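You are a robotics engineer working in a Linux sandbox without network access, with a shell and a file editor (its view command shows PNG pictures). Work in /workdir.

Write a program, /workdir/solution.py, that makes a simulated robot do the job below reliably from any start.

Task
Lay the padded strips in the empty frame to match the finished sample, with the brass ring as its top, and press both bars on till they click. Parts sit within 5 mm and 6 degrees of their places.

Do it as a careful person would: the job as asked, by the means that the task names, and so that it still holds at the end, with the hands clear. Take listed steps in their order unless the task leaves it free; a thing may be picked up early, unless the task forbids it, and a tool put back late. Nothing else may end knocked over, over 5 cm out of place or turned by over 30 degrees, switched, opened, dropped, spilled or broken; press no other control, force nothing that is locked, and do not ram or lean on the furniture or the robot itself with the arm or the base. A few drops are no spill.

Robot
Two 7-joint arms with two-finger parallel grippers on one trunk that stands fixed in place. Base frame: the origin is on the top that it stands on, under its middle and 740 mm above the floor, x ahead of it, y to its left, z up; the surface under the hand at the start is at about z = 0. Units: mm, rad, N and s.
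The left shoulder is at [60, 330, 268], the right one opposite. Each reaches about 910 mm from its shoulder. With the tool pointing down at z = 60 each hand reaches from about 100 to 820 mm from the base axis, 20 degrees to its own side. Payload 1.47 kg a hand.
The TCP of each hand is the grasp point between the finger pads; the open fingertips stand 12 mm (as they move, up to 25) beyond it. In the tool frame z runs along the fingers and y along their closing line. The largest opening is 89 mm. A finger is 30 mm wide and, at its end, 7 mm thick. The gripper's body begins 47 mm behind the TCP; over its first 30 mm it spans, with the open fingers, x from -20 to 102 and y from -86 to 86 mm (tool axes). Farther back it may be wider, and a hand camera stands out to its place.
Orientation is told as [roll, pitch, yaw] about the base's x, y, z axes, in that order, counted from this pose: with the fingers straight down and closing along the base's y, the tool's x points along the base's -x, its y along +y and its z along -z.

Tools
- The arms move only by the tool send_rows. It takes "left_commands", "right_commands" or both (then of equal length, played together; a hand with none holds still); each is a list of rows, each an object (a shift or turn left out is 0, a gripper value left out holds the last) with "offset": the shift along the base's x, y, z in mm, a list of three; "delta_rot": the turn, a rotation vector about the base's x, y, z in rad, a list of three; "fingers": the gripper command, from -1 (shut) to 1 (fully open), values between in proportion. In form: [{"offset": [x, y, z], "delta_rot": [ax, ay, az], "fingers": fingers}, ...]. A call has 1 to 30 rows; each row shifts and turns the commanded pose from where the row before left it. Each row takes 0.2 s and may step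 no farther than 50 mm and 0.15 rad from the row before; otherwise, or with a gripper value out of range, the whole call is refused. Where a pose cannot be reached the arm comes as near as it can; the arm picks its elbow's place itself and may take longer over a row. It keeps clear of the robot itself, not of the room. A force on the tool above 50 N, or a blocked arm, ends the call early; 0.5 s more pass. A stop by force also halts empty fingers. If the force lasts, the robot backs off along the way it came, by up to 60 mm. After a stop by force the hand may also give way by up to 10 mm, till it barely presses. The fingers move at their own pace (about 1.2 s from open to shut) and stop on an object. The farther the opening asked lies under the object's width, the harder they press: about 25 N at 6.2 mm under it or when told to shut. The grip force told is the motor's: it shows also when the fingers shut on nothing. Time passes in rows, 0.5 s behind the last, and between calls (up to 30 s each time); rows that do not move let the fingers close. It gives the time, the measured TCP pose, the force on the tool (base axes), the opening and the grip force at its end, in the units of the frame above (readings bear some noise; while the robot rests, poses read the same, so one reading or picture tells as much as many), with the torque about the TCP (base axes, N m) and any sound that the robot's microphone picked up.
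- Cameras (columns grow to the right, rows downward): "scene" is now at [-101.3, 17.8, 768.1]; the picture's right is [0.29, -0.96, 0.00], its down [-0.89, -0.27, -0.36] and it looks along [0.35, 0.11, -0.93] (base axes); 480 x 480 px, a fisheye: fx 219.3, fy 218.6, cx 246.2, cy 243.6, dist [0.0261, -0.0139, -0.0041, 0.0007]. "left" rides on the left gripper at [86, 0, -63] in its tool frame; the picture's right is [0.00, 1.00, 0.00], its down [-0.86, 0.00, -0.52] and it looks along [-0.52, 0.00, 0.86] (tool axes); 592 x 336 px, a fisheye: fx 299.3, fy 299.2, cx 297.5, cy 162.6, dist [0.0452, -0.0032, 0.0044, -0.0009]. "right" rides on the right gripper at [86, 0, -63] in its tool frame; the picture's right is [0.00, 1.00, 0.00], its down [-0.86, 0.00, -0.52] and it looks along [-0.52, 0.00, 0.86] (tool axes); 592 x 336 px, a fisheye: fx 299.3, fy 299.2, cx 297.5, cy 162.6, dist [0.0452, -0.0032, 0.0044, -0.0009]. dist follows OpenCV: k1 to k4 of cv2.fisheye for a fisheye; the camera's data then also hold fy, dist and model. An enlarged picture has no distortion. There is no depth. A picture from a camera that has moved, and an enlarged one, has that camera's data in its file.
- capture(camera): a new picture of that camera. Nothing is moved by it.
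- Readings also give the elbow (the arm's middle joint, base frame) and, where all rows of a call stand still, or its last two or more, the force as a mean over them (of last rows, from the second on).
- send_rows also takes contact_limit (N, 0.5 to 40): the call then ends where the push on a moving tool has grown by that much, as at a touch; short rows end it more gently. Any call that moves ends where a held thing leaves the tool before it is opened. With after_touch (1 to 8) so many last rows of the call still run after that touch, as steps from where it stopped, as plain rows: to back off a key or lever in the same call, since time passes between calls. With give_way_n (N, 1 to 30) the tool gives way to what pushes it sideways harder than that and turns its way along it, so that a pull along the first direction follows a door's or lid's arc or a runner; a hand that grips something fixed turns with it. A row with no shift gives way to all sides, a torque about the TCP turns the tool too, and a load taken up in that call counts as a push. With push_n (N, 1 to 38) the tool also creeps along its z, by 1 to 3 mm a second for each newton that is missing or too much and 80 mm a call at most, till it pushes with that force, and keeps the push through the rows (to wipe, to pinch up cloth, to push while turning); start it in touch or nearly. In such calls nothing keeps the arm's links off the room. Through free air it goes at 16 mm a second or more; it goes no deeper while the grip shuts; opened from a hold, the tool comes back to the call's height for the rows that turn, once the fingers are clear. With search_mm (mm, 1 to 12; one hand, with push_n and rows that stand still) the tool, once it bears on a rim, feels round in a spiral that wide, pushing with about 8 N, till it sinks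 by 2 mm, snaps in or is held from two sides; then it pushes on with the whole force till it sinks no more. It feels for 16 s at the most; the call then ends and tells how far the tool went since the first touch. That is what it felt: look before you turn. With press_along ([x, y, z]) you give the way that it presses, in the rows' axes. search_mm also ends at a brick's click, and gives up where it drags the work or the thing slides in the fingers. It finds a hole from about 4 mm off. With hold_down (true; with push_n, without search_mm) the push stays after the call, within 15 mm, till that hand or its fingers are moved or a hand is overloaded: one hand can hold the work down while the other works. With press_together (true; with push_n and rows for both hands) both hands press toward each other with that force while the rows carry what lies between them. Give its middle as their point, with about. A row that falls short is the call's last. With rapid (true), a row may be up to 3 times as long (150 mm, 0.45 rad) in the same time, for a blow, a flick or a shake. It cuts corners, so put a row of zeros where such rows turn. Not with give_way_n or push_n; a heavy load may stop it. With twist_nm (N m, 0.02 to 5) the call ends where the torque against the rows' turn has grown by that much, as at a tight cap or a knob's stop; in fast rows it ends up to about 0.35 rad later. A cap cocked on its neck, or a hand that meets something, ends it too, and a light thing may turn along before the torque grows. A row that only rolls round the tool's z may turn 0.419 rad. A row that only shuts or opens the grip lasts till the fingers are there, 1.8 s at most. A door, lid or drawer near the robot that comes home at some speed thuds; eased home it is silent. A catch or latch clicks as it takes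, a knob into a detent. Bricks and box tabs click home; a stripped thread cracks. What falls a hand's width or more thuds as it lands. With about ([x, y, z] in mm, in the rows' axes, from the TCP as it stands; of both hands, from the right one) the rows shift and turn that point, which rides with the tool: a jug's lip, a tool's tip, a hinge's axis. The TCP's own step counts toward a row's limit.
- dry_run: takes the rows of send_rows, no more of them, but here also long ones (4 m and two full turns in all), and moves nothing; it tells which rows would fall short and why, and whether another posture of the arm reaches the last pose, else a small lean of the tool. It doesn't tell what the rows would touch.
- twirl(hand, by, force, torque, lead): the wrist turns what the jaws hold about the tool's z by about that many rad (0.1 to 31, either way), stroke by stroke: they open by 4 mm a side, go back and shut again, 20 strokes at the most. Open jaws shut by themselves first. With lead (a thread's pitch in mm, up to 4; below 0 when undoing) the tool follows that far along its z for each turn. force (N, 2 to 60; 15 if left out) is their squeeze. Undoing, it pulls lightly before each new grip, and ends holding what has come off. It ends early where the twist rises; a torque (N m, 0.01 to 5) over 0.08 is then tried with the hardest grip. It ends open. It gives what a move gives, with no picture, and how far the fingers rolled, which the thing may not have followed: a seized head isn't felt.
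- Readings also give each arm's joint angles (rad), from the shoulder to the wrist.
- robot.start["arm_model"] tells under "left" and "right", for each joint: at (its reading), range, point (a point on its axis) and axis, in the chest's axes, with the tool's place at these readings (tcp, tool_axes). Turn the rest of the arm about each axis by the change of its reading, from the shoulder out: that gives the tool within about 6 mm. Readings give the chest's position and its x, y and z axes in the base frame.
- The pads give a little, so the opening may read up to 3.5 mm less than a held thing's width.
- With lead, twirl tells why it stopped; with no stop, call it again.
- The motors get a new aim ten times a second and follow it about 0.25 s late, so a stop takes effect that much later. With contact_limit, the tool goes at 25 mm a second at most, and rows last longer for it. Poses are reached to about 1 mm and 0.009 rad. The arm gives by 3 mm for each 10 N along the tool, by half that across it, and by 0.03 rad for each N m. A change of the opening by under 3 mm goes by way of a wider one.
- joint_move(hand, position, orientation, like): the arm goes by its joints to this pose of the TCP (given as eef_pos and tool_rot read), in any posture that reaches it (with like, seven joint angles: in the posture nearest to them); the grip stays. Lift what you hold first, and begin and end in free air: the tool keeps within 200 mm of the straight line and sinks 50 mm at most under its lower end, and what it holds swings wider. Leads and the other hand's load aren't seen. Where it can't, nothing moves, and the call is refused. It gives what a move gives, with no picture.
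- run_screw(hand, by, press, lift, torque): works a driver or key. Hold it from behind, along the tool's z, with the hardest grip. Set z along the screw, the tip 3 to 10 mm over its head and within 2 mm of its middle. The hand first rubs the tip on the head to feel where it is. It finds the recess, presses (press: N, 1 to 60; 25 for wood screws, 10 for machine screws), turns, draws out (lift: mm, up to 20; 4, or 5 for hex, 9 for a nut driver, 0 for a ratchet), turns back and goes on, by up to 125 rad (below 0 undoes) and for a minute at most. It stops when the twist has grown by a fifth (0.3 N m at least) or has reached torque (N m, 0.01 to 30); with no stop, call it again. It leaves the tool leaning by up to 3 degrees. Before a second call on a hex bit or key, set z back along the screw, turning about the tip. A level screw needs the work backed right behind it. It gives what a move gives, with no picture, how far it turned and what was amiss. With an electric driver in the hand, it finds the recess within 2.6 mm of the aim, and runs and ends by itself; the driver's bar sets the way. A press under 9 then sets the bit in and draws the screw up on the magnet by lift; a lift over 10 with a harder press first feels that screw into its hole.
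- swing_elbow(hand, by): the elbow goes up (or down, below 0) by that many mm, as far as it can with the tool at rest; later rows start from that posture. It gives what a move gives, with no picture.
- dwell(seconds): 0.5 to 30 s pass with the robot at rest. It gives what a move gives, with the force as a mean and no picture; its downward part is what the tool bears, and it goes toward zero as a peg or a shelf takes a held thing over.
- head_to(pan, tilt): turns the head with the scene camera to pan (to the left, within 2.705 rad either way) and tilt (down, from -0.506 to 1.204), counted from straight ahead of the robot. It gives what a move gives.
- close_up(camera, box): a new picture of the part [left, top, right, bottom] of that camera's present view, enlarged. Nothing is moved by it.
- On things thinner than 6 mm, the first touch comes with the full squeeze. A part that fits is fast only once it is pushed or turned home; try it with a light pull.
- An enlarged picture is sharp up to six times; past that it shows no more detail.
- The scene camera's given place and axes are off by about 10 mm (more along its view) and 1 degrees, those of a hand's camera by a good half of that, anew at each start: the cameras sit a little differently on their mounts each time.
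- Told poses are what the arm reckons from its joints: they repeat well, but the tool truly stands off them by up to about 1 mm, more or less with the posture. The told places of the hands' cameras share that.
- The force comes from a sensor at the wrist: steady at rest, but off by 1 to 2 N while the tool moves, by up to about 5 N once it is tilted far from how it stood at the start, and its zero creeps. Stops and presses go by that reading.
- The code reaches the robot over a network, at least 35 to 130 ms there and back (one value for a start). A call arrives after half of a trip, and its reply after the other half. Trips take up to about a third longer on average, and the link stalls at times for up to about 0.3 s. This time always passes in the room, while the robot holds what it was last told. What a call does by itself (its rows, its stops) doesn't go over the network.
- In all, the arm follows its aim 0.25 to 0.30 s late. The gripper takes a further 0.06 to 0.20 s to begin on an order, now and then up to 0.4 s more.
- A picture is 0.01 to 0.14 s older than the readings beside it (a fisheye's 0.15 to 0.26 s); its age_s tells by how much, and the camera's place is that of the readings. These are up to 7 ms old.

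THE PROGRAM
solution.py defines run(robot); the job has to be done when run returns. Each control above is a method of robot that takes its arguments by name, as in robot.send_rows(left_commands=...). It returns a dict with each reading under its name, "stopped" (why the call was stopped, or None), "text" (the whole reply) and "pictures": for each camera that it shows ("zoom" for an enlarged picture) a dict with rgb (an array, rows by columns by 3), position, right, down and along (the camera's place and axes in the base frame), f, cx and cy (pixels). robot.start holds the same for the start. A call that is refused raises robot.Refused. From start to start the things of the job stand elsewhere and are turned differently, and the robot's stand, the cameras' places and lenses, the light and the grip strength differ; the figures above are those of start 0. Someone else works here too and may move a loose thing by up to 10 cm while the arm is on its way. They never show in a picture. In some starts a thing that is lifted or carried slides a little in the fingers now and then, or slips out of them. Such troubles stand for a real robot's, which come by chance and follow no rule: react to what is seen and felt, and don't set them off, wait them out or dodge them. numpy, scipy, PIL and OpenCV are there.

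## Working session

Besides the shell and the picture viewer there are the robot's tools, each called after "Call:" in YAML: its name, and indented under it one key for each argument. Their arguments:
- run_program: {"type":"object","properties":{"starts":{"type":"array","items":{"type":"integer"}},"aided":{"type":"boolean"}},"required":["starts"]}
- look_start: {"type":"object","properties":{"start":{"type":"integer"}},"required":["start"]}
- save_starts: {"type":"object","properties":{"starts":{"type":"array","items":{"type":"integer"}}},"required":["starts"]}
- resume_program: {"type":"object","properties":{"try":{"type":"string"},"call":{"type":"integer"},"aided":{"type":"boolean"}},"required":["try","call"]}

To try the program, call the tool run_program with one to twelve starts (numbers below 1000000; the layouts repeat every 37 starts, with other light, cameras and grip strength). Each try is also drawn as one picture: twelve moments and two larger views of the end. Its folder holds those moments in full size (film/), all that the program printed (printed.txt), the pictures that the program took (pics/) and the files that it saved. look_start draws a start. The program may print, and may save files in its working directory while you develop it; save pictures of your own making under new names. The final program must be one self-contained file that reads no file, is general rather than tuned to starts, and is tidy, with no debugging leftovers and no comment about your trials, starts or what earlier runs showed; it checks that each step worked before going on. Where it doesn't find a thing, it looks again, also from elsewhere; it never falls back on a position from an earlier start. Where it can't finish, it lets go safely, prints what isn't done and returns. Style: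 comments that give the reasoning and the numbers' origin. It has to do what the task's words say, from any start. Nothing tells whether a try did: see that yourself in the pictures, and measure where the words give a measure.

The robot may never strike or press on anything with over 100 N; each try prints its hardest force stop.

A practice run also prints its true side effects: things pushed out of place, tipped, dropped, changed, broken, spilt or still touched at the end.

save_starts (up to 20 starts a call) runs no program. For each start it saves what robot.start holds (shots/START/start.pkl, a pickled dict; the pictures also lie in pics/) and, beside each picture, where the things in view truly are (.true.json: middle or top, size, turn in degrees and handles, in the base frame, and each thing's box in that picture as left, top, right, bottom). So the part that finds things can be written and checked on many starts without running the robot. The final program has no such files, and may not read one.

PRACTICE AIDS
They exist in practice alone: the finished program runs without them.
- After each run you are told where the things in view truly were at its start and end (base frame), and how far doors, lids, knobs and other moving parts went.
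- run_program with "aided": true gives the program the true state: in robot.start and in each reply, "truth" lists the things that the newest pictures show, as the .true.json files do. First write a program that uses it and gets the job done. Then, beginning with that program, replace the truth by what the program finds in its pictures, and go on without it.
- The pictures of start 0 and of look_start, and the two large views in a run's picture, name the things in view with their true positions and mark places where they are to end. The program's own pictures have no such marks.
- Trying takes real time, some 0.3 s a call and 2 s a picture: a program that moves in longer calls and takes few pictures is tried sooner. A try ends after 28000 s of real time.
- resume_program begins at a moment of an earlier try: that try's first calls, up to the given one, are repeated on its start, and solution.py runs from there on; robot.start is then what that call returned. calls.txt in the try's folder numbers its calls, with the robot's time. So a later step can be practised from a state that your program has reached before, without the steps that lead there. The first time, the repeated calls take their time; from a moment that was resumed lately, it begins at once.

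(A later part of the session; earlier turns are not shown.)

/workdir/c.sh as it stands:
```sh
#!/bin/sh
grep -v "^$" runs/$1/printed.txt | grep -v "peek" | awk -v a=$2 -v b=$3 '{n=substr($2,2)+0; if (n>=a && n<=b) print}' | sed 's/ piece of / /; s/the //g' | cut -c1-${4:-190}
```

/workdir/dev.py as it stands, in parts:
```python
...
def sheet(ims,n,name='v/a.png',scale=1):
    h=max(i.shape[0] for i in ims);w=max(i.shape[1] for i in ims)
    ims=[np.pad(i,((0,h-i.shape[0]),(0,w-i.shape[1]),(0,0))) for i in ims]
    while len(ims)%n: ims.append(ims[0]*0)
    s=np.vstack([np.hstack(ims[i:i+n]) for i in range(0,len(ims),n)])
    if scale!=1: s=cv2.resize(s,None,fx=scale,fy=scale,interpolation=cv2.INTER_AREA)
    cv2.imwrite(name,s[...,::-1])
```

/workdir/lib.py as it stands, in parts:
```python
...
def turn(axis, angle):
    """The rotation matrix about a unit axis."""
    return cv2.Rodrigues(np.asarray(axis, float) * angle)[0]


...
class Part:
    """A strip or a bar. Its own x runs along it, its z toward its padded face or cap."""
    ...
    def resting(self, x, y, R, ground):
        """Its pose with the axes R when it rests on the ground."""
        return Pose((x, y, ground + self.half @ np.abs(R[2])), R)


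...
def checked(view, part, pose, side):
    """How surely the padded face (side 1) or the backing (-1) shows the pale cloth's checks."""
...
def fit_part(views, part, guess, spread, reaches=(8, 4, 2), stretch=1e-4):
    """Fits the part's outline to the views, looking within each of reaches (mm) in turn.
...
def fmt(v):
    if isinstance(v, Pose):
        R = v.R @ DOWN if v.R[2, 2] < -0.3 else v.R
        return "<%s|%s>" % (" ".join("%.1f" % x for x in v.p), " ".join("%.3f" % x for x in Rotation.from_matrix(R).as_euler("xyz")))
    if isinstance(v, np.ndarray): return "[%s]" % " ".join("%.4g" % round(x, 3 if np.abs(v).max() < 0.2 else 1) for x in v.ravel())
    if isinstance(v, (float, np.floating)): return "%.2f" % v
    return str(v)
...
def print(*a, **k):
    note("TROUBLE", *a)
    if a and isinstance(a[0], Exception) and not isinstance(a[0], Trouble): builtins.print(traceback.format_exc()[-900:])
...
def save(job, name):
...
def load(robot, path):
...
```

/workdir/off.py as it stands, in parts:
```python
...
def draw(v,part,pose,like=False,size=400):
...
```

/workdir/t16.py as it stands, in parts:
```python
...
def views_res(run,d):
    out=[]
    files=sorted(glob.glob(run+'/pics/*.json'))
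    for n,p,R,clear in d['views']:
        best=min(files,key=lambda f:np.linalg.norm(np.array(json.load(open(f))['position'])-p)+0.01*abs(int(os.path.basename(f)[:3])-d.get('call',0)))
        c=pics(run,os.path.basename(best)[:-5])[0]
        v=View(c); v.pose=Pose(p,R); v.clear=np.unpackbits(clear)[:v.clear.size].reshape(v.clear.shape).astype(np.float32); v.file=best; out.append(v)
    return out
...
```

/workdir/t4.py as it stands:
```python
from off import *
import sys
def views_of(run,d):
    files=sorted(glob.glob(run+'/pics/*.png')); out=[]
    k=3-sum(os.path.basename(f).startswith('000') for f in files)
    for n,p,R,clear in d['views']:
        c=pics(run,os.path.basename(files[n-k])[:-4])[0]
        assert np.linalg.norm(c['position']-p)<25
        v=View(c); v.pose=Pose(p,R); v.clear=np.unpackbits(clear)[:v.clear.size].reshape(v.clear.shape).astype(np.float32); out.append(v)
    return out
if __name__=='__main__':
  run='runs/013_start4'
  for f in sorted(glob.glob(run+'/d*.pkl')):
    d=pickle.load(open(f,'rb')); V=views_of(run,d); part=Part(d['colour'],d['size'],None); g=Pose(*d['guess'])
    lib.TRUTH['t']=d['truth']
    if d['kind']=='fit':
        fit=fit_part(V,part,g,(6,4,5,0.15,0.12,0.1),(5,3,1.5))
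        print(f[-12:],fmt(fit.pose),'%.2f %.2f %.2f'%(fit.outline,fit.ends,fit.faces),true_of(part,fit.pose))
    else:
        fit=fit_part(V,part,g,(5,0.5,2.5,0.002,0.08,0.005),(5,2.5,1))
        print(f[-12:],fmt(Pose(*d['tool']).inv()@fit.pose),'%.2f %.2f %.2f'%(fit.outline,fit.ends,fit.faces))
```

```bash
cd /workdir && cat dev.py | head -40; cat > sh.py <<'E'
import sys,glob,os
from PIL import Image, ImageDraw
run=sys.argv[1]
files=sorted(glob.glob(f'runs/{run}/pics/*.png'))
sel=[f for n in sys.argv[2:] for f in files if int(os.path.basename(f).split('_')[0])==int(n)]
ims=[Image.open(f).convert('RGB') for f in sel]
W=max(m.size[0] for m in ims);H=max(m.size[1] for m in ims)
c=2 if len(ims)>1 else 1
s=Image.new('RGB',(c*W,((len(ims)+c-1)//c)*H))
for i,m in enumerate(ims):
    ImageDraw.Draw(m).text((3,3),os.path.basename(sel[i]),fill='red'); s.paste(m,((i%c)*W,(i//c)*H))
s.save('v/a.png')
E
cat > pn.py <<'E'
# picture numbers of dumps: pn.py RUN from to
import sys,glob,pickle,os
for f in sorted(glob.glob(f'runs/{sys.argv[1]}/d*.pkl')):
    n=int(os.path.basename(f)[1:].split('_')[0])
    if int(sys.argv[2])<=n<=int(sys.argv[3]):
        d=pickle.load(open(f,'rb')); print(n,d['kind'],d['colour'],[v[0] for v in d['views']])
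E
python3 pn.py 028_start40 110 145; ls runs/028_start40/pics | head -90 | grep png | tr '\n' ' '
```

```text
import json,glob,os,cv2,numpy as np,pickle
def pics(d,pat='*'):
    out=[]
    for f in sorted(glob.glob(f'{d}/pics/{pat}.png')):
        c=json.load(open(f[:-4]+'.json')); c={k:(np.array(v) if isinstance(v,list) else v) for k,v in c.items()}
        c['rgb']=cv2.imread(f)[...,::-1].copy(); c['file']=os.path.basename(f); out.append(c)
    return out
def truth(s):
    T={}
    for c in ['scene','left','right']:
        for x in json.load(open(f'shots/{s%37}/pics/000_{c}.true.json'))['things']: T[(x['name'],tuple(x['centre']))]=x
    return list(T.values())
COL={32:'yellow',52:None,72:None}
def colour_of(t):
    L=int(t['size'][0]); n=t['name']
    if 'square' in n: return 'red'
    if 'frame' in n: return None
    short={32:'yellow',52:'green',72:'cream',92:'orange',112:'pink',132:'blue',152:'white',172:'teal'}
    long={52:'yellow',72:'green',92:'cream',112:'orange',132:'pink',152:'blue',172:'white',192:'teal'}
    return short[L] if 'short' in n else long[L]
def sheet(ims,n,name='v/a.png',scale=1):
    h=max(i.shape[0] for i in ims);w=max(i.shape[1] for i in ims)
    ims=[np.pad(i,((0,h-i.shape[0]),(0,w-i.shape[1]),(0,0))) for i in ims]
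    while len(ims)%n: ims.append(ims[0]*0)
    s=np.vstack([np.hstack(ims[i:i+n]) for i in range(0,len(ims),n)])
    if scale!=1: s=cv2.resize(s,None,fx=scale,fy=scale,interpolation=cv2.INTER_AREA)
    cv2.imwrite(name,s[...,::-1])
122 fit white [33, 34]
131 fit white [35, 36]
140 fit white [37, 38]
000_left.png 000_right.png 000_scene.png 006_scene.png 007_zoom.png 008_zoom.png 009_zoom.png 010_zoom.png 015_right.png 018_right.png 022_right.png 025_right.png 029_right.png 043_left.png 046_left.png 050_left.png 053_left.png 057_left.png 067_zoom.png 068_zoom.png 069_zoom.png 070_zoom.png 071_zoom.png 072_zoom.png 077_left.png 081_left.png 084_left.png 096_left.png 099_left.png 107_right.png 110_right.png 119_right.png 122_right.png 142_left.png 145_left.png 152_left.png 156_left.png 163_left.png 166_left.png 173_left.png 178_left.png 186_left.png 190_left.png 197_left.png 201_left.png 
```

```bash
cd /workdir && python3 sh.py 028_start40 142 145 152 156; cat t16.py t17.py
```

```text
from t4 import *
import json
def views_res(run,d):
    out=[]
    files=sorted(glob.glob(run+'/pics/*.json'))
    for n,p,R,clear in d['views']:
        best=min(files,key=lambda f:np.linalg.norm(np.array(json.load(open(f))['position'])-p)+0.01*abs(int(os.path.basename(f)[:3])-d.get('call',0)))
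        c=pics(run,os.path.basename(best)[:-5])[0]
        v=View(c); v.pose=Pose(p,R); v.clear=np.unpackbits(clear)[:v.clear.size].reshape(v.clear.shape).astype(np.float32); v.file=best; out.append(v)
    return out
if __name__=='__main__':
    ims=[]
    for f in sys.argv[1:]:
        run=os.path.dirname(f); d=pickle.load(open(f,'rb')); d['call']=int(os.path.basename(f)[1:4])+50; V=views_res(run,d)
        for v in V:
            print(v.file)
            im=v.rgb.copy(); im[v.clear==0]=im[v.clear==0]*0.7+(70,0,0); ims.append(im.clip(0,255).astype(np.uint8))
    sheet(ims,2)
from t16 import *
ims=[]
for f in sys.argv[1:]:
    run=os.path.dirname(f); d=pickle.load(open(f,'rb')); d['call']=int(os.path.basename(f)[1:4])+40; V=views_res(run,d)
    part=Part(d['colour'],d['size'],None); g=Pose(*d['guess']); print(fmt(g),[v.file for v in V])
    fit=fit_part(V,part,g,(6,4,5,0.15,0.12,0.1),(5,3,1.5))
    print(fmt(fit.pose),fit.outline,fit.faces,fit.ends)
    flat=fit_part(V,part,part.resting(*fit.pose.p[:2],turn(Z,fit.pose.yaw),8 if fit.pose.p[2]>13 else 0),(3,3,.2,.002,.002,.05),(2.5,1.5))
    print(fmt(flat.pose),flat.outline,flat.faces,flat.ends)
    for F in (fit,flat):
        for v in V: ims+= [draw(v,part,F.pose),draw(v,part,F.pose,True)]
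sheet(ims,8)
```

View /workdir/v/a.png

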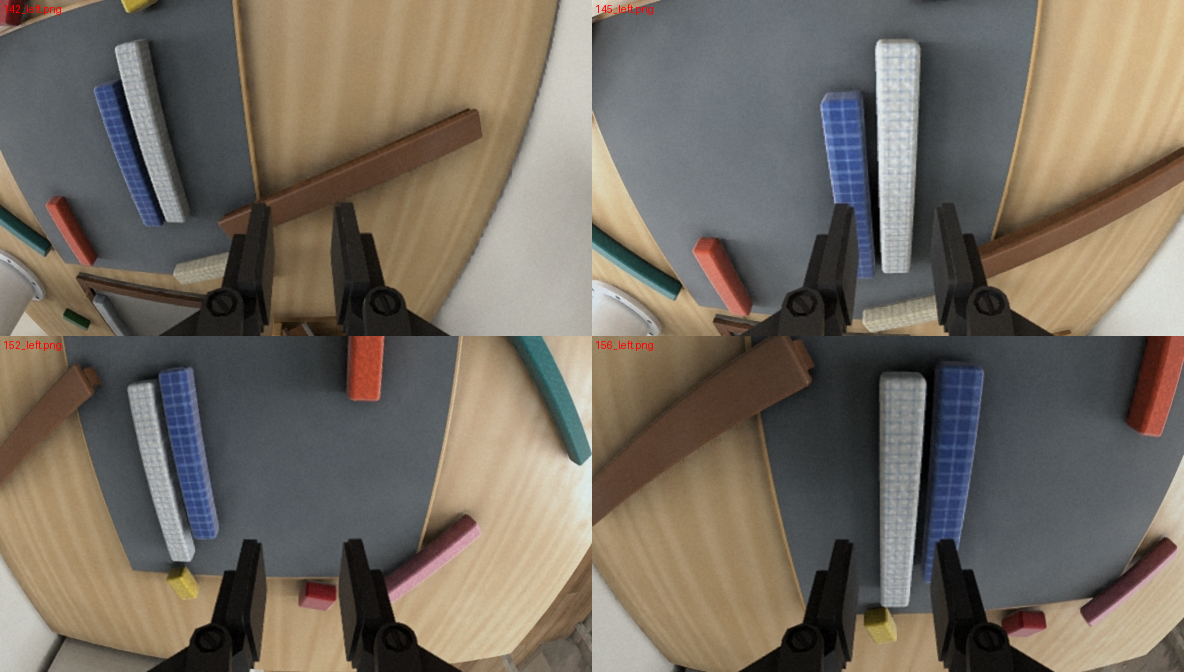

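```bash
cd /workdir && ./c.sh 028_start45 96 108 190; echo; ./c.sh 028_start45 165 172 190; echo;  ./c.sh 028_start45 218 305 190 | grep -v "frame <\|lay <\|end <\|press\|saved"; grep -v "^$" runs/028_start45/printed.txt | grep "peek" | sed -n 1,12p | cut -c1-150
```

```text
 130 #98 fit white 152 mm <381.2 413.8 22.2|-0.932 0.001 1.665> o=0.69 e=[1 1] f=1.00 truth=[382.0, 415.0, 17.0],96.0,0
 139 #103 grip left <397.9 423.2 46.3|-0.646 -0.007 -1.482> want=[398.3 423.5 46.4] width=0.00 direct=False
 140 #104 TROUBLE fingers shut to 0.0 mm on white 152 mm
 146 #108 locate white 152 mm <363.3 402.1 7.0|1.067 0.065 -1.513> length=158.55 o=0.75 e=[0.6 1] f=1.00

 225 #165 saved 1 real=355.01
 228 #168 locate pink 132 mm <90.1 0.3 11.0|0.038 0.016 1.802> length=129.00 o=0.92 e=[-1 1] f=0.90
 228 #168 locate pink 132 mm <89.0 0.8 9.7|0.073 0.026 1.806> length=129.28 o=0.90 e=[-1 1] f=0.92
 228 #168 locate pink 132 mm <93.6 -12.2 14.3|1.517 0.057 1.823> length=138.74 o=0.59 e=[1 0] f=0.70
 231 #171 fit pink 132 mm <86.0 3.7 5.5|0.085 -0.004 1.789> o=0.54 e=[0 1] f=0.47 truth=[79.0, -60.0, 9.0],102.0,0
 231 #171 TROUBLE views of pink 132 mm don't agree

 302 #226 locate cream 92 mm <171.8 93.8 2.2|-1.198 -0.000 0.974> length=94.42 o=0.74 e=[1 0.9] f=1.00
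 302 #226 TROUBLE no hand can get at cream 92 mm
 302 #226 drag right <171.8 93.8 37.1|0.000 0.000 0.000> way=[-30 52 0] cost=-25.00
 326 #236 TROUBLE no hand can get at cream 92 mm
 328 #239 locate cream 92 mm <171.7 97.3 10.5|-0.106 0.019 0.953> length=90.23 o=0.92 e=[1 1] f=0.95
 332 #243 fit cream 92 mm <171.6 98.2 9.0|-0.000 -0.000 0.970> o=0.79 e=[1 1] f=0.92 truth=[171.0, 98.0, 9.0],-124.0,0
 338 #246 grip right <171.8 98.3 38.7|-0.002 0.002 0.969> want=[171.6 98.2 38.1] width=19.50 direct=True
 346 #253 in hand <0.1 0.0 29.7|0.000 0.000 -0.000> <0.4 0.4 29.9|0.000 -0.002 0.001> sure=0.91
 365 #267 locate cream 72 mm <404.0 -334.0 11.2|-0.058 -0.021 0.360> length=72.18 o=0.86 e=[1 1] f=0.93
 367 #270 fit cream 72 mm <403.9 -333.8 10.0|1.572 0.000 0.333> o=0.82 e=[1 1] f=0.93 truth=[404.0, -334.0, 10.0],-160.0,90
 370 #273 fit cream 72 mm <404.2 -333.5 10.0|1.571 -0.000 0.335> o=0.82 e=[1 1] f=0.92 truth=[404.0, -334.0, 10.0],-160.0,90
 380 #279 grip right <404.0 -333.6 39.6|-0.002 0.002 -2.812> want=[404.2 -333.6 40.1] width=17.90 direct=False
 381 #280 set down <590.0 -330.0 13.0|0.571 0.000 -0.000> <589.8 -305.1 29.0|1.000 0.000 3.142> way=1.00
 389 #284 down <589.6 -305.1 29.1|0.998 -0.002 -3.140> want=[589.8 -305.1 29] force=[1.1 0 0.3]
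 396 #292 locate cream 72 mm <408.7 -297.7 12.5|-1.601 -0.031 -3.122> length=73.53 o=0.50 e=[-1 0.2] f=0.69
 396 #292 locate cream 72 mm <390.2 -297.6 12.8|-1.610 -0.046 -3.120> length=73.64 o=0.41 e=[-1 0.3] f=0.82
 396 #292 locate cream 72 mm <432.0 -297.7 18.4|1.553 -0.057 -3.114> length=79.49 o=0.45 e=[0.6 0.2] f=0.92
 396 #292 locate cream 72 mm <583.9 -314.3 1.6|1.101 -0.125 -3.065> length=71.02 o=0.68 e=[1 1] f=1.00
 396 #292 TROUBLE no hand can get at cream 72 mm
 396 #292 drag right <583.9 -314.3 36.5|0.000 0.000 0.393> way=[60 0 0] cost=-25.00
 415 #299 TROUBLE no hand can get at cream 72 mm
 418 #302 locate cream 72 mm <620.9 -323.1 10.9|-0.092 -0.029 -3.120> length=70.17 o=0.88 e=[1 1] f=0.99
 318 #233 peek <171.6 94.0 42.7|-0.004 0.000 -0.003> 0.00 [0.1 0 0.6] [176.0, 87.0, 9.0],-124.0,0
 324 #235 peek <141.7 145.9 24.8|-0.002 0.000 -0.003> 0.00 [0.2 -0.8 2] [171.0, 98.0, 9.0],-124.0,0
 390 #286 peek <589.7 -305.4 30.1|0.998 -0.002 -3.140> 22.70 [0.8 -0.8 2.3] [589.0, -330.0, 12.0],180.0,38
 392 #288 peek <589.9 -295.0 31.3|1.000 -0.002 -3.140> 22.70 [1.3 -1.1 1.1] [589.0, -323.0, 9.0],-180.0,0
 408 #296 peek <584.2 -313.8 42.9|0.000 0.002 0.395> 0.00 [-0.2 0.1 0.4] [589.0, -323.0, 9.0],-180.0,0
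 414 #298 peek <644.6 -314.3 42.8|0.000 0.003 0.392> 0.00 [-2.4 0.1 4.6] [622.0, -323.0, 9.0],-180.0,0
 493 #356 peek <141.1 216.1 30.2|1.004 0.002 -0.003> 22.40 [-1 1.3 2.4] [140.0, 241.0, 12.0],180.0,37
 495 #358 peek <140.5 205.5 30.7|1.002 0.001 -0.004> 22.70 [-1.3 1.2 1.5] [140.0, 234.0, 9.0],180.0,0
 568 #408 peek <140.8 215.4 30.2|1.006 -0.003 0.002> 22.40 [-1.1 1.3 2.5] [141.0, 240.0, 12.0],-180.0,36
 570 #410 peek <140.5 204.7 30.7|1.003 -0.002 0.002> 22.70 [-1.5 1.3 1.2] [141.0, 234.0, 9.0],-180.0,0
```

```bash
cd /workdir && ./c.sh 028_start45 425 781 170 | grep -v "locate\|refused <" | awk '{k=$0; sub(/^ *[0-9]+ #[0-9]+ /,"",k); print}' | head -40
```

```text
 591 #425 in hand <-2.1 0.0 29.2|0.000 0.000 0.000> <-2.1 0.0 29.2|0.000 0.000 0.000> sure=0
 594 #428 in hand <-2.1 0.0 29.2|0.000 0.000 0.000> <-3.5 0.2 29.6|0.001 -0.001 -0.003> sure=0.88
 594 #428 frame <353.3 135.7 0.0|0.000 0.000 -1.559>
 594 #428 lay <357.1 109.9 44.6|0.001 0.001 -3.133> rise=6.04 tight=False aside=3.50
 600 #431 end <356.5 109.8 50.5|0.004 0.002 -3.136> want=[356.7 109.5 50.7] force=[-0.2 0.2 -0.3] turn=[0.003 0.001 0.003]
 606 #435 press 3.00 high=-0.10 force=[-0.1 0.1 0]
 607 #436 saved 7 real=963.86
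 611 #440     send_rows ["right hand out of reach, approached as far as arm can: row 4 (row 4: arm would meet robot's body; short by 9.0 mm and 0.035 rad)"]
 612 #440 TROUBLE right arm fell short: None
 623 #449 fit red 32 mm <153.4 328.6 9.0|-0.001 0.000 -2.491> o=0.82 e=[1 1] f=0.91 truth=[153.0, 329.0, 9.0],-52.0,0
 625 #451     send_rows ["right hand out of reach, approached as far as arm can: row 3 (row 3: arm would meet robot's body; short by 4.0 mm and 0.0 rad)"]
 627 #451 TROUBLE fingers didn't get down beside red 32 mm
 640 #460 fit red 32 mm <154.4 328.3 9.0|0.000 0.000 0.664> o=0.82 e=[1 1] f=0.98 truth=[153.0, 329.0, 9.0],-52.0,0
 641 #462     send_rows ["right hand out of reach, approached as far as arm can: row 7 (row 7: arm would meet robot's body; short by 4.0 mm and 0.0 rad)"]
 643 #462 TROUBLE fingers didn't get down beside red 32 mm
 656 #471 fit red 32 mm <154.3 327.9 9.0|-0.001 -0.001 2.229> o=0.77 e=[1 1] f=0.91 truth=[153.0, 329.0, 9.0],-52.0,0
 664 #475     send_rows ["right hand out of reach, approached as far as arm can: row 4 (row 4: arm would meet robot's body; short by 4.0 mm and 0.0 rad)"]
 666 #475 TROUBLE fingers didn't get down beside red 32 mm
 690 #490 TROUBLE joint_move was refused: it found no way there; nothing moved
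 707 #500 fit red 32 mm <153.8 328.6 9.0|-0.001 -0.000 -0.894> o=0.81 e=[1 1] f=0.91 truth=[153.0, 329.0, 9.0],-52.0,0
 710 #502     send_rows ["left hand out of reach, approached as far as arm can: row 6 (row 6: arm would meet robot's body; short by 4.0 mm and 0.0 rad)"]
 712 #502 TROUBLE fingers didn't get down beside red 32 mm
 732 #515 TROUBLE joint_move was refused: it found no way there; nothing moved
 739 #522 fit red 32 mm <153.0 328.9 9.0|-0.001 0.000 -2.485> o=0.86 e=[1 1] f=0.93 truth=[153.0, 329.0, 9.0],-52.0,0
 740 #524     send_rows ["right hand out of reach, approached as far as arm can: row 3 (row 3: arm would meet robot's body; short by 4.0 mm and 0.0 rad)"]
 742 #524 TROUBLE fingers didn't get down beside red 32 mm
 755 #533 fit red 32 mm <154.2 328.2 9.0|0.000 -0.000 0.667> o=0.83 e=[1 1] f=0.98 truth=[153.0, 329.0, 9.0],-52.0,0
 756 #535     send_rows ["right hand out of reach, approached as far as arm can: row 7 (row 7: arm would meet robot's body; short by 4.0 mm and 0.0 rad)"]
 758 #535 TROUBLE fingers didn't get down beside red 32 mm
 766 #540 TROUBLE no hand can get at red 32 mm
 766 #540 drag right <154.7 327.2 42.7|-0.300 0.000 -2.356> way=[30 -52 0] cost=2.34
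 773 #546 TROUBLE joint_move was refused: it found no way there; nothing moved
 773 #546 TROUBLE no hand can get at red 32 mm
 782 #552 TROUBLE no hand can get at red 32 mm
 782 #552 drag right <155.2 327.1 45.9|-0.300 0.000 -2.356> way=[30 -52 0] cost=2.27
 798 #561 TROUBLE joint_move was refused: it found no way there; nothing moved
 798 #561 TROUBLE no hand can get at red 32 mm
 814 #571 fit red 32 mm <153.4 328.1 9.0|-0.001 0.001 -2.490> o=0.80 e=[1 1] f=0.93 truth=[153.0, 329.0, 9.0],-52.0,0
 826 #577     send_rows ["right hand out of reach, approached as far as arm can: row 3 (row 3: arm would meet robot's body; short by 4.0 mm and 0.0 rad)"]
 827 #577 TROUBLE fingers didn't get down beside red 32 mm
```

```bash
cd /workdir && ./c.sh 028_start53 60 200 170 | grep -v "lay <\|end <\|saved"; python3 pn.py 028_start53 60 135
```

```text
  84 #65 locate white 172 mm <362.3 429.0 6.2|-1.219 -0.082 1.550> length=180.27 o=0.77 e=[0.6 1] f=1.00
  84 #65 locate white 172 mm <454.5 207.4 15.2|1.571 -0.000 -0.000> length=172.00 o=0.43 e=[-1 -1] f=0.30
  84 #65 locate white 172 mm <507.2 207.4 15.2|1.571 -0.000 -0.000> length=176.64 o=0.45 e=[-1 0.3] f=0.40
  84 #65 locate white 172 mm <402.3 207.5 14.7|1.578 -0.012 0.003> length=175.03 o=0.65 e=[0.9 -1] f=0.60
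  84 #65 locate white 172 mm <454.5 244.1 32.1|1.558 -0.016 0.019> length=172.04 o=0.45 e=[-1 -1] f=0.24
  84 #65 locate white 172 mm <503.7 243.4 31.7|1.571 -0.000 -0.000> length=172.00 o=0.45 e=[-1 -1] f=0.24
  84 #65 locate white 172 mm <407.3 243.6 31.7|1.566 0.043 -0.072> length=166.80 o=0.33 e=[0.2 -1] f=0.24
  84 #65 locate white 172 mm <467.7 424.1 43.2|-1.598 -0.100 1.601> length=173.72 o=0.59 e=[1 0] f=1.00
  84 #65 locate white 172 mm <467.6 438.3 17.4|0.003 0.006 -1.543> length=168.69 o=0.66 e=[0 1] f=1.00
  84 #65 locate white 172 mm <466.5 419.7 33.5|1.699 -0.050 1.599> length=183.61 o=0.66 e=[0.6 0] f=1.00
  89 #68 fit white 172 mm <367.7 439.8 19.8|1.134 0.005 -1.550> o=0.79 e=[1 1] f=1.00 truth=[371.0, 440.0, 17.0],-89.0,0
  92 #71 fit white 172 mm <368.9 440.4 21.9|1.160 -0.002 -1.545> o=0.77 e=[1 1] f=1.00 truth=[371.0, 440.0, 17.0],-89.0,0
 104 #75 grip left <382.5 369.3 49.4|0.412 0.000 1.600> want=[382.5 368.8 49.1] width=0.00 direct=False
 105 #76 TROUBLE fingers shut to 0.0 mm on white 172 mm
 110 #80 locate white 172 mm <355.5 455.9 6.1|-1.093 0.116 1.642> length=174.51 o=0.73 e=[1 0.6] f=1.00
 110 #80 locate white 172 mm <467.7 430.7 17.3|-0.018 -0.013 -1.541> length=162.49 o=0.88 e=[1 -1] f=0.96
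 110 #80 locate white 172 mm <467.3 443.9 17.0|-0.026 -0.025 -1.542> length=173.61 o=0.87 e=[0.8 1] f=0.94
 114 #83 fit white 172 mm <467.3 442.6 17.3|0.036 0.028 1.601> o=0.82 e=[0.8 1] f=0.70 truth=[367.0, 440.0, 17.0],-91.0,0
 122 #89 grip left <468.6 425.4 46.6|0.042 0.031 1.606> want=[468.8 425.4 46.3] width=19.60 direct=True
 130 #96 in hand <-18.1 -0.0 28.7|0.000 0.000 0.000> <-18.1 -0.4 29.4|0.001 -0.008 -0.001> sure=0.72
 138 #105 in hand <-18.1 -0.4 29.4|0.001 -0.008 -0.001> <-17.9 -0.3 29.7|0.001 -0.014 0.001> sure=0.72
 138 #105 frame <393.7 114.6 0.0|0.000 0.000 -1.566>
 152 #115 press 3.00 high=0.00 force=[-0.6 -0.2 0.6]
 157 #119 locate white 152 mm <353.7 450.5 7.7|-1.542 0.075 1.658> length=153.06 o=0.56 e=[0.4 0.2] f=1.00
 157 #119 locate white 152 mm <424.0 344.6 20.7|-1.649 -0.072 1.544> length=158.39 o=0.47 e=[0.3 -1] f=0.67
 157 #119 locate white 152 mm <423.9 404.6 22.9|-1.634 -0.038 1.572> length=154.13 o=0.62 e=[0.5 -1] f=0.43
 157 #119 locate white 152 mm <419.2 282.7 11.5|-1.552 -0.217 1.435> length=157.87 o=0.83 e=[1 -1] f=0.99
 164 #123 fit white 152 mm <423.3 286.4 18.0|-1.570 -0.005 1.601> o=0.61 e=[1 0.4] f=0.82 truth=[308.0, 94.0, 15.0],-90.0,0
 168 #126 fit white 152 mm <423.0 286.7 20.4|0.036 -0.002 -1.545> o=0.71 e=[1 0.8] f=0.73 truth=[308.0, 94.0, 15.0],-90.0,0
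 176 #130 grip left <422.4 249.6 49.3|-0.033 -0.002 1.601> want=[422.9 249.6 49] width=0.00 direct=False
 177 #131 TROUBLE fingers shut to 0.0 mm on white 152 mm
 183 #135 locate white 152 mm <330.9 232.2 27.7|-1.621 -0.097 -0.001> length=161.02 o=0.70 e=[0.5 -1] f=0.87
 183 #135 locate white 152 mm <370.1 221.0 -3.5|1.658 0.025 0.011> length=159.09 o=0.80 e=[0.7 0.4] f=0.93
 183 #135 locate white 152 mm <280.5 231.3 25.8|-1.544 -0.214 -0.026> length=165.85 o=0.57 e=[0.4 -1] f=1.00
 183 #135 locate white 152 mm <345.5 217.7 78.8|1.310 -0.182 -0.028> length=206.28 o=0.56 e=[0.5 -1] f=1.00
 183 #135 locate white 152 mm <422.2 216.3 89.2|1.260 0.012 0.005> length=159.88 o=0.57 e=[0.4 -1] f=0.43
 183 #135 locate white 152 mm <312.5 228.2 41.4|-1.429 -0.110 0.006> length=168.05 o=0.70 e=[0.6 -1] f=1.00
 183 #135 locate white 152 mm <352.0 373.7 9.8|1.014 -0.436 -1.076> length=198.77 o=0.25 e=[0.5 0] f=1.00
 183 #135 locate white 152 mm <352.8 468.7 17.6|0.865 0.559 -2.130> length=176.98 o=0.73 e=[-1 0.7] f=1.00
 183 #135 locate white 152 mm <360.3 350.3 13.9|-0.036 -0.009 -1.535> length=148.64 o=0.21 e=[0.6 0] f=1.00
 183 #135 TROUBLE no hand can get at white 152 mm
 183 #135 drag left <370.1 221.0 30.8|0.000 0.000 0.000> way=[-60 0 0] cost=-25.00
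 201 #142 TROUBLE no hand can get at white 152 mm
 204 #145 locate white 152 mm <318.7 222.6 -3.1|1.684 -0.018 -0.006> length=154.37 o=0.52 e=[0.6 0.2] f=0.17
 204 #145 locate white 152 mm <365.8 412.4 18.7|1.660 -0.037 1.576> length=159.31 o=0.63 e=[0.5 -1] f=1.00
 204 #145 locate white 152 mm <366.8 450.0 17.7|1.644 0.046 1.535> length=166.03 o=0.86 e=[1 0.9] f=1.00
 204 #145 locate white 152 mm <365.3 380.2 18.7|1.640 -0.030 1.575> length=158.54 o=0.40 e=[0.4 0] f=1.00
 217 #154 locate white 152 mm <357.5 453.9 8.9|1.230 -0.089 -1.529> length=151.24 o=0.70 e=[0.7 0.6] f=1.00
 220 #157 fit white 152 mm <370.0 438.0 24.5|0.119 -0.030 1.548> o=0.67 e=[1 0.3] f=0.97 truth=[308.0, 94.0, 15.0],-90.0,0
 223 #160 fit white 152 mm <367.7 450.6 17.0|-0.000 -0.002 1.560> o=0.64 e=[1 0.4] f=1.00 truth=[308.0, 94.0, 15.0],-90.0,0
 223 #160 TROUBLE what was taken for white 152 mm has another length
 226 #163 locate white 152 mm <426.5 355.6 13.0|0.000 0.000 3.142> length=0.00 o=0.00 e=[0 0] f=0.00
 226 #163 locate white 152 mm <360.3 351.0 13.2|-0.021 -0.008 0.040> length=153.57 o=0.62 e=[-1 1] f=1.00
 226 #163 locate white 152 mm <493.3 354.8 15.0|1.606 -0.043 -3.135> length=158.90 o=0.45 e=[1 -1] f=0.92
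 233 #167 fit white 152 mm <355.5 351.4 1.3|-1.586 0.302 -3.073> o=0.42 e=[0.8 0.9] f=0.90 truth=[308.0, 94.0, 15.0],-90.0,0
 233 #167 TROUBLE views of white 152 mm don't agree
 237 #171 locate white 152 mm <334.4 190.9 12.9|-0.049 0.008 -3.124> length=153.74 o=0.43 e=[0.1 -1] f=0.47
 237 #171 locate white 152 mm <280.9 195.1 13.5|-0.038 -0.041 -0.069> length=158.54 o=0.25 e=[0.4 0.1] f=0.44
 237 #171 locate white 152 mm <395.1 192.3 13.1|-0.121 0.155 -2.922> length=156.15 o=0.71 e=[0.8 -1] f=0.87
 237 #171 locate white 152 mm <369.2 216.3 31.4|-0.104 0.180 -2.896> length=143.51 o=0.53 e=[0.6 -1] f=0.64
 237 #171 locate white 152 mm <297.7 224.3 34.3|-1.509 0.109 -3.106> length=156.45 o=0.23 e=[0.5 0.1] f=0.42
 237 #171 locate white 152 mm <406.0 218.5 32.5|-0.163 0.221 -2.833> length=162.90 o=0.73 e=[0.7 -1] f=1.00
 243 #175 fit white 152 mm <396.8 201.8 21.5|0.242 -0.118 0.162> o=0.46 e=[1 0.1] f=0.86 truth=[308.0, 94.0, 15.0],-90.0,0
 243 #175 TROUBLE views of white 152 mm don't agree
 247 #179 locate white 152 mm <395.1 192.3 13.1|0.000 0.000 -2.922> length=0.00 o=0.00 e=[0 0] f=0.00
 247 #179 locate white 152 mm <337.3 194.3 5.7|1.577 0.003 0.001> length=155.15 o=0.39 e=[0.1 -1] f=0.91
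 247 #179 locate white 152 mm <399.9 196.8 12.9|0.029 -0.037 3.125> length=157.13 o=0.42 e=[0.1 0.9] f=1.00
 247 #179 locate white 152 mm <277.6 196.7 12.6|-0.001 -0.000 3.133> length=158.42 o=0.31 e=[0.1 -1] f=1.00
 247 #179 locate white 152 mm <350.8 207.2 28.4|1.575 0.001 0.003> length=156.71 o=0.38 e=[0.1 -1] f=0.92
 247 #179 locate white 152 mm <406.2 208.0 32.4|0.052 -0.000 -3.139> length=156.12 o=0.55 e=[0.8 1] f=1.00
 247 #179 locate white 152 mm <295.9 207.3 28.3|1.576 -0.015 0.004> length=157.94 o=0.31 e=[0.1 -1] f=0.97
 251 #182 fit white 152 mm <408.9 217.1 44.6|1.542 -0.027 0.014> o=0.53 e=[1 1] f=0.81 truth=[308.0, 94.0, 15.0],-90.0,0
 251 #182 TROUBLE views of white 152 mm don't agree
 254 #185 locate white 152 mm <406.4 208.2 30.6|1.534 -0.058 0.036> length=146.87 o=0.45 e=[0.2 1] f=0.93
 254 #185 locate white 152 mm <353.4 395.7 9.1|1.071 -0.162 -1.446> length=207.94 o=0.67 e=[0.6 0] f=1.00
 254 #185 locate white 152 mm <353.0 450.0 8.9|0.975 -0.141 -1.466> length=145.49 o=0.71 e=[0.6 0.6] f=1.00
 254 #185 locate white 152 mm <358.9 388.1 13.0|1.148 -0.599 -0.982> length=164.02 o=0.44 e=[0.6 0] f=1.00
 260 #189 fit white 152 mm <358.1 458.4 12.1|-0.962 0.029 1.578> o=0.58 e=[1 1] f=1.00 truth=[308.0, 94.0, 15.0],-90.0,0
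 264 #192 fit white 152 mm <356.5 459.0 11.8|1.007 0.001 -1.589> o=0.51 e=[1 0.8] f=0.95 truth=[308.0, 94.0, 15.0],-90.0,0
 271 #195 TROUBLE fingers didn't get down beside white 152 mm
68 fit white [24, 25]
71 fit white [24, 25, 26]
83 fit white [27, 28]
96 hand white [30]
105 hand white [33]
123 fit white [34, 35]
126 fit white [34, 35, 36]
```

```bash
cd /workdir && ls runs/028_start53/pics | grep png | sed -n 22,38p | tr '\n' ' '; python3 sh.py 028_start53 $(ls runs/028_start53/pics | grep png | sed -n 24,29p | cut -d_ -f1); cat t4.py
```

```text
070_zoom.png 071_zoom.png 072_zoom.png 077_left.png 081_left.png 084_left.png 096_left.png 099_left.png 111_left.png 115_left.png 118_left.png 121_left.png 125_left.png 141_left.png 146_left.png 149_left.png 160_left.png from off import *
import sys
def views_of(run,d):
    files=sorted(glob.glob(run+'/pics/*.png')); out=[]
    k=3-sum(os.path.basename(f).startswith('000') for f in files)
    for n,p,R,clear in d['views']:
        c=pics(run,os.path.basename(files[n-k])[:-4])[0]
        assert np.linalg.norm(c['position']-p)<25
        v=View(c); v.pose=Pose(p,R); v.clear=np.unpackbits(clear)[:v.clear.size].reshape(v.clear.shape).astype(np.float32); out.append(v)
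    return out
if __name__=='__main__':
  run='runs/013_start4'
  for f in sorted(glob.glob(run+'/d*.pkl')):
    d=pickle.load(open(f,'rb')); V=views_of(run,d); part=Part(d['colour'],d['size'],None); g=Pose(*d['guess'])
    lib.TRUTH['t']=d['truth']
    if d['kind']=='fit':
        fit=fit_part(V,part,g,(6,4,5,0.15,0.12,0.1),(5,3,1.5))
        print(f[-12:],fmt(fit.pose),'%.2f %.2f %.2f'%(fit.outline,fit.ends,fit.faces),true_of(part,fit.pose))
    else:
        fit=fit_part(V,part,g,(5,0.5,2.5,0.002,0.08,0.005),(5,2.5,1))
        print(f[-12:],fmt(Pose(*d['tool']).inv()@fit.pose),'%.2f %.2f %.2f'%(fit.outline,fit.ends,fit.faces))
```

View /workdir/v/a.png

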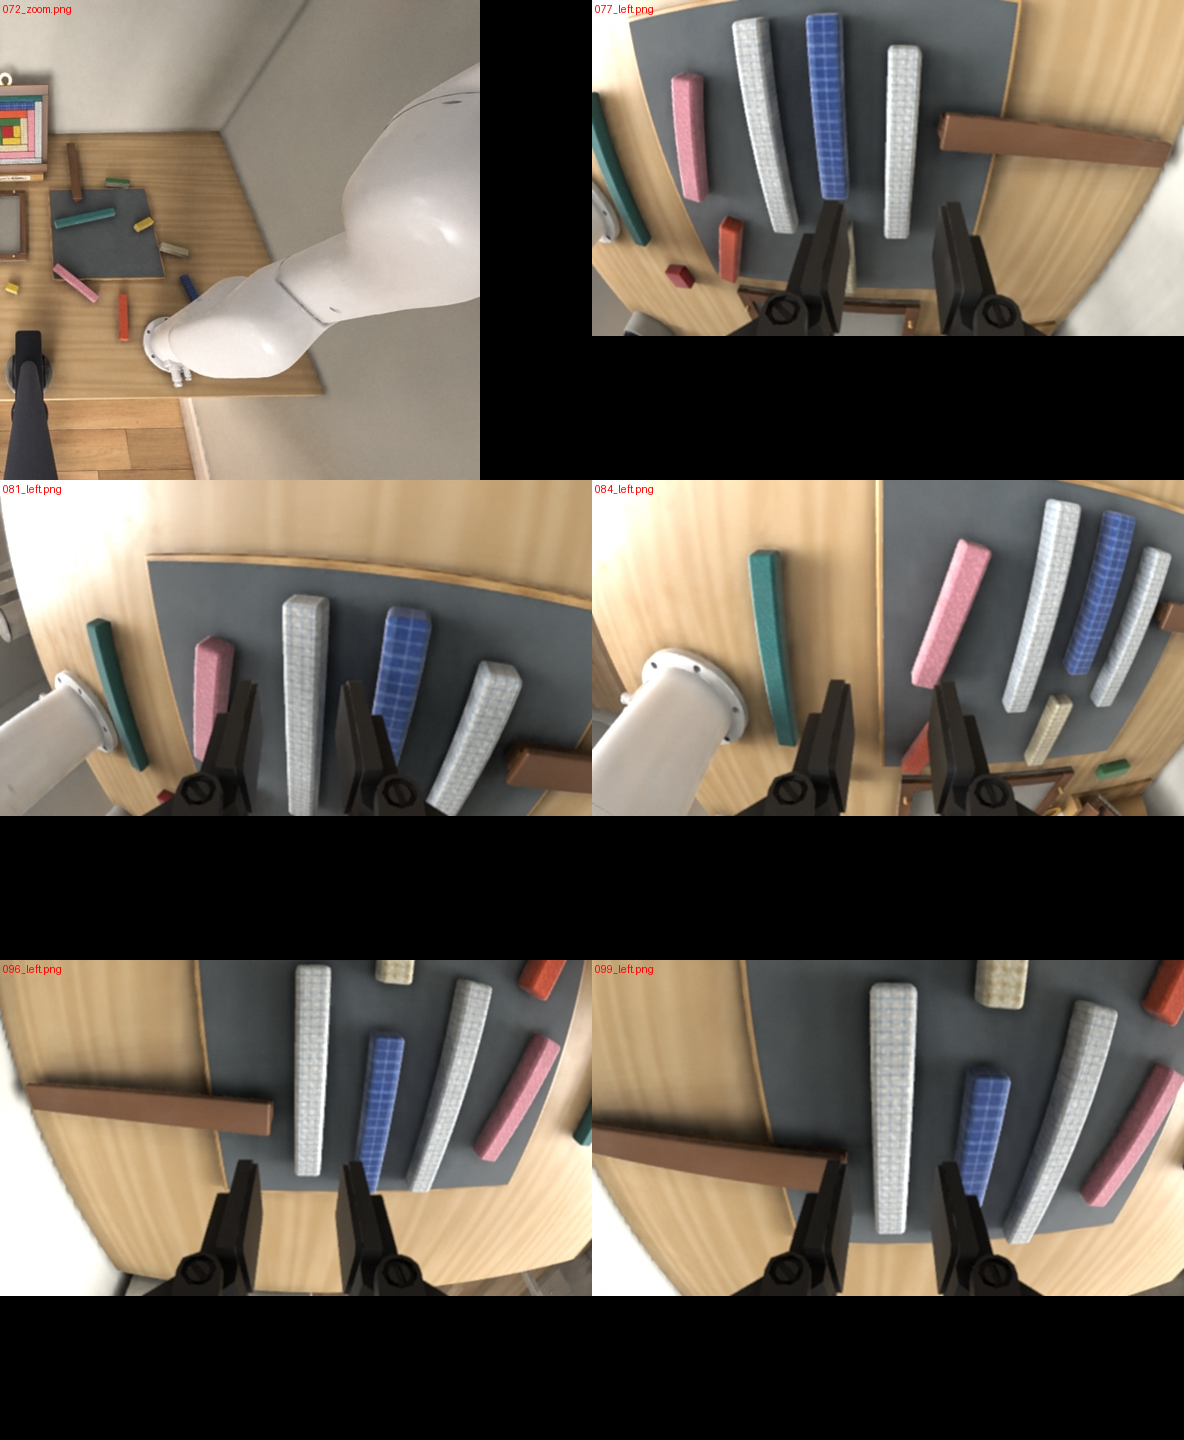

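```bash
cd /workdir && cat off.py; cat > u1.py <<'E'
from t16 import *
run='runs/028_start53'
d=pickle.load(open(run+'/d071_fit.pkl','rb')); d['call']=80; V=views_res(run,d)
part=Part('white',d['size'],None)
T=part.resting(371,440,turn(Z,np.radians(-89)),8)
ims=[]
for v in V:
    f=fit_part([v],part,T,(8, 4, 1.5, 0.04, 0.04, 0.2),stretch=0.1)
    print(v.file,fmt(f.pose),f.outline,f.faces,f.ends,f.length,checked(v,part,T,1))
    ims+=[draw(v,part,T),draw(v,part,T,True),draw(v,part,f.pose),draw(v,part,f.pose,True)]
sheet(ims,4)
E
python3 u1.py
```

```text
from lib import *
from dev import *
import lib
CAM=Pose((86,0,-63),np.array([[0,1,0],[-0.857,0,-0.515],[-0.515,0,0.857]]).T)
def hv(run,n,w,st=None):
    st=st or pickle.load(open(f'{run}/prep.pkl','rb'))
    p=pics(run,'%03d_*'%n)[0]; h=0 if 'left' in p['file'] else 1
    v=View(p,st['arms'][h][0]); tool=v.told@CAM.inv(); y,tip=w/2,fingertip(w)
    for s, (x, thick, back) in itertools.product((1, -1), ((16, 9, -1), (16, 19, 16),(18, 30, 36), (20, 45, 52))):
        v.block_box(tool, (-x, s * (y - 0.5), -45), (x, s * (y + thick), tip - back))
    v.tool=tool
    return v
def draw(v,part,pose,like=False,size=400):
    P,A,I,O=silhouette(part,pose.inv()(v.pose.p)); L=own_colours(v,part,pose)
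    m=Edges(v,L,pose,P,A,I,max(2,1.5*v.pixels_per_mm(pose.p)))
    im=v.rgb.astype(np.uint8) if not like else np.dstack([L*255]*3).astype(np.uint8)
    uv=v.project(pose(O)); lo=np.maximum(uv.min(0)-20,0).astype(int); hi=np.minimum(uv.max(0)+20,im.shape[1::-1]).astype(int)
    if (hi-lo).min()<5: return np.zeros((10,10,3),np.uint8)
    k=size/(hi-lo).max(); im=cv2.resize(im[lo[1]:hi[1],lo[0]:hi[0]],None,fx=k,fy=k,interpolation=cv2.INTER_CUBIC)
    f=lambda u:tuple(((u-lo+0.5)*k).astype(int).tolist())
    for u in v.project(pose(P)): cv2.circle(im,f(u),1,(255,0,0),-1)
    for u in m.found: cv2.circle(im,f(u),1,(0,255,0),-1)
    return im
print=builtins.print
runs/028_start53/pics/077_left.json <371.6 440.5 18.7|0.027 -0.005 -1.541> 0.9478524928665101 1.0 [-1, np.float64(0.8333333333333334)] 171.06250274719136 1.0
runs/028_start53/pics/081_left.json <372.2 441.1 18.3|0.011 0.002 -1.544> 0.8688045260089071 1.0 [-1, np.float64(1.0)] 170.3433465005345 1.0
runs/028_start53/pics/084_left.json <371.9 440.1 17.0|-0.005 0.000 -1.542> 0.9914913322572946 1.0 [np.float64(1.0), np.float64(1.0)] 173.02082335069167 1.0
```

View /workdir/v/a.png

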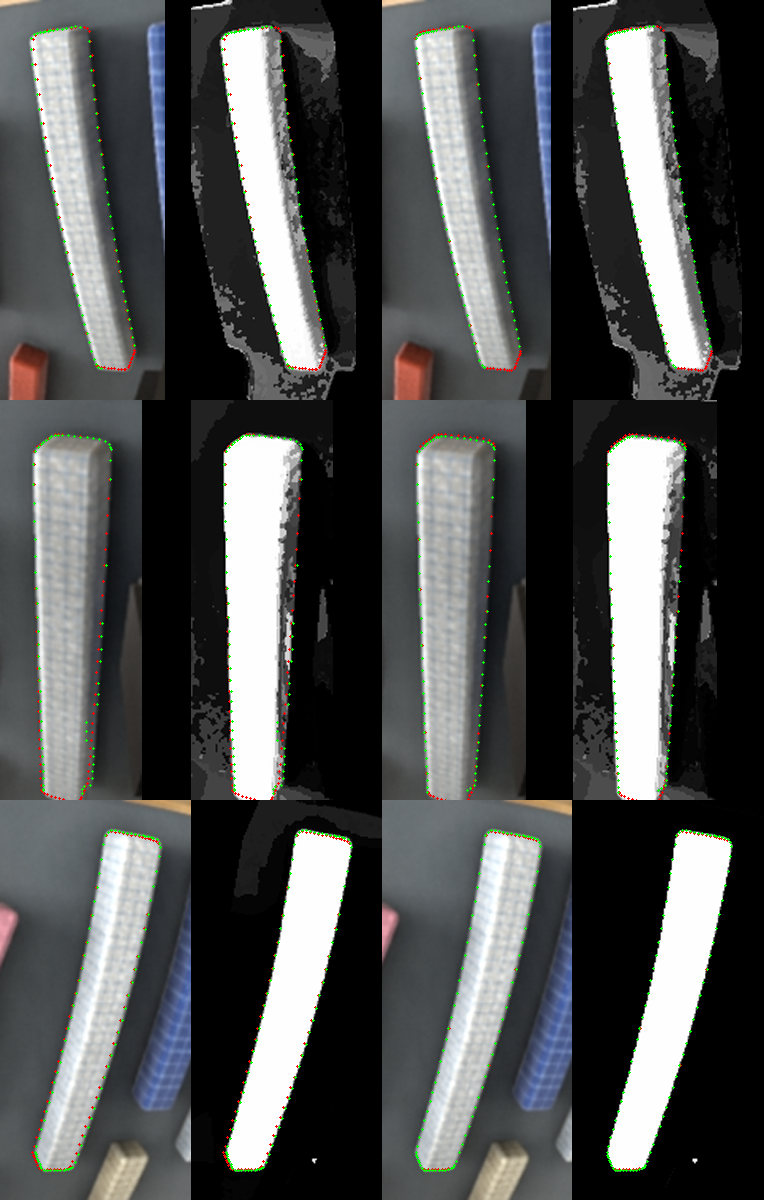

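```bash
cd /workdir && ./c.sh 028_start47 150 200 170 | grep -v "lay <\|end <\|saved" | tail -12; ./c.sh 028_start47 200 400 170 | grep -v "nowhere" | head; sed -n 168,190p runs/028_start47/calls.txt | tr '\n' ';'; python3 - <<'E'
import pickle
st=pickle.load(open('runs/028_start47/prep.pkl','rb'))
for p in st['parts']: print(p[0],p[1][0],None if p[3] is None else p[3][1].round(),end='; ')
E
python3 sh.py 028_start47 $(ls runs/028_start47/pics | grep zoom.png | tail -3 | cut -d_ -f1)
```

```text
 191 #150 fit pink 112 mm <273.2 275.6 9.0|-0.000 0.000 3.140> o=0.89 e=[1 1] f=0.91 truth=[274.0, 276.0, 9.0],180.0,0
 198 #154 grip right <273.6 275.4 37.7|0.003 -0.005 -3.136> want=[273.2 275.5 37.5] width=19.40 direct=True
 203 #158 in hand <-0.2 -0.0 28.7|0.000 0.000 -0.000> <-0.5 0.8 28.3|-0.000 -0.012 -0.006> sure=0.91
 203 #158 frame <366.6 -169.6 0.0|0.000 0.000 -1.516>
 214 #166 press 3.00 high=0.10 force=[-0.2 0.2 0.8]
 250 #180 TROUBLE cream 92 mm is nowhere to be seen
 293 #186 TROUBLE cream 92 mm is nowhere to be seen
 335 #192 TROUBLE cream 92 mm is nowhere to be seen
 378 #198 TROUBLE cream 92 mm is nowhere to be seen
1231 #318 END cream 92 mm cream piece of 72 mm yellow piece of 52 mm yellow piece of 32 mm red piece of 32 mm green piece of 52 mm green piece of 72 mm orange piece of 92
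168 218.1 s joint_move;169 219.2 s dwell;170 219.2 s capture;171 222.5 s joint_move;172 224.9 s joint_move;173 239.2 s joint_move;174 240.9 s joint_move;175 243.0 s joint_move;176 244.1 s dwell;177 244.1 s capture;178 246.4 s joint_move;179 248.1 s joint_move;180 250.5 s joint_move;181 283.0 s joint_move;182 286.1 s joint_move;183 287.2 s dwell;184 287.3 s capture;185 290.6 s joint_move;186 293.0 s joint_move;187 325.5 s joint_move;188 328.6 s joint_move;189 329.7 s dwell;190 329.8 s capture;white 172.0 [345. 164.  13.]; white 152.0 [444. 155.  13.]; pink 132.0 [ 467. -343.   13.]; pink 112.0 [275. 275.  13.]; cream 92.0 None; cream 72.0 [574. 192.  13.]; yellow 52.0 None; yellow 32.0 [292. 211.  13.]; red 32.0 [110. -81.  13.]; green 52.0 [669.   6.  13.]; green 72.0 [ 582. -384.   13.]; orange 92.0 [139.  45.  13.]; orange 112.0 [ 336. -599.   13.]; blue 132.0 [394. 184.  13.]; blue 152.0 [ 207. -149.   13.]; teal 172.0 [ 224. -417.   13.]; teal 192.0 [306.  30.  13.]; brown 225.0 [ 475. -589.   13.]; brown 225.0 [501. 120.  13.]; 
```

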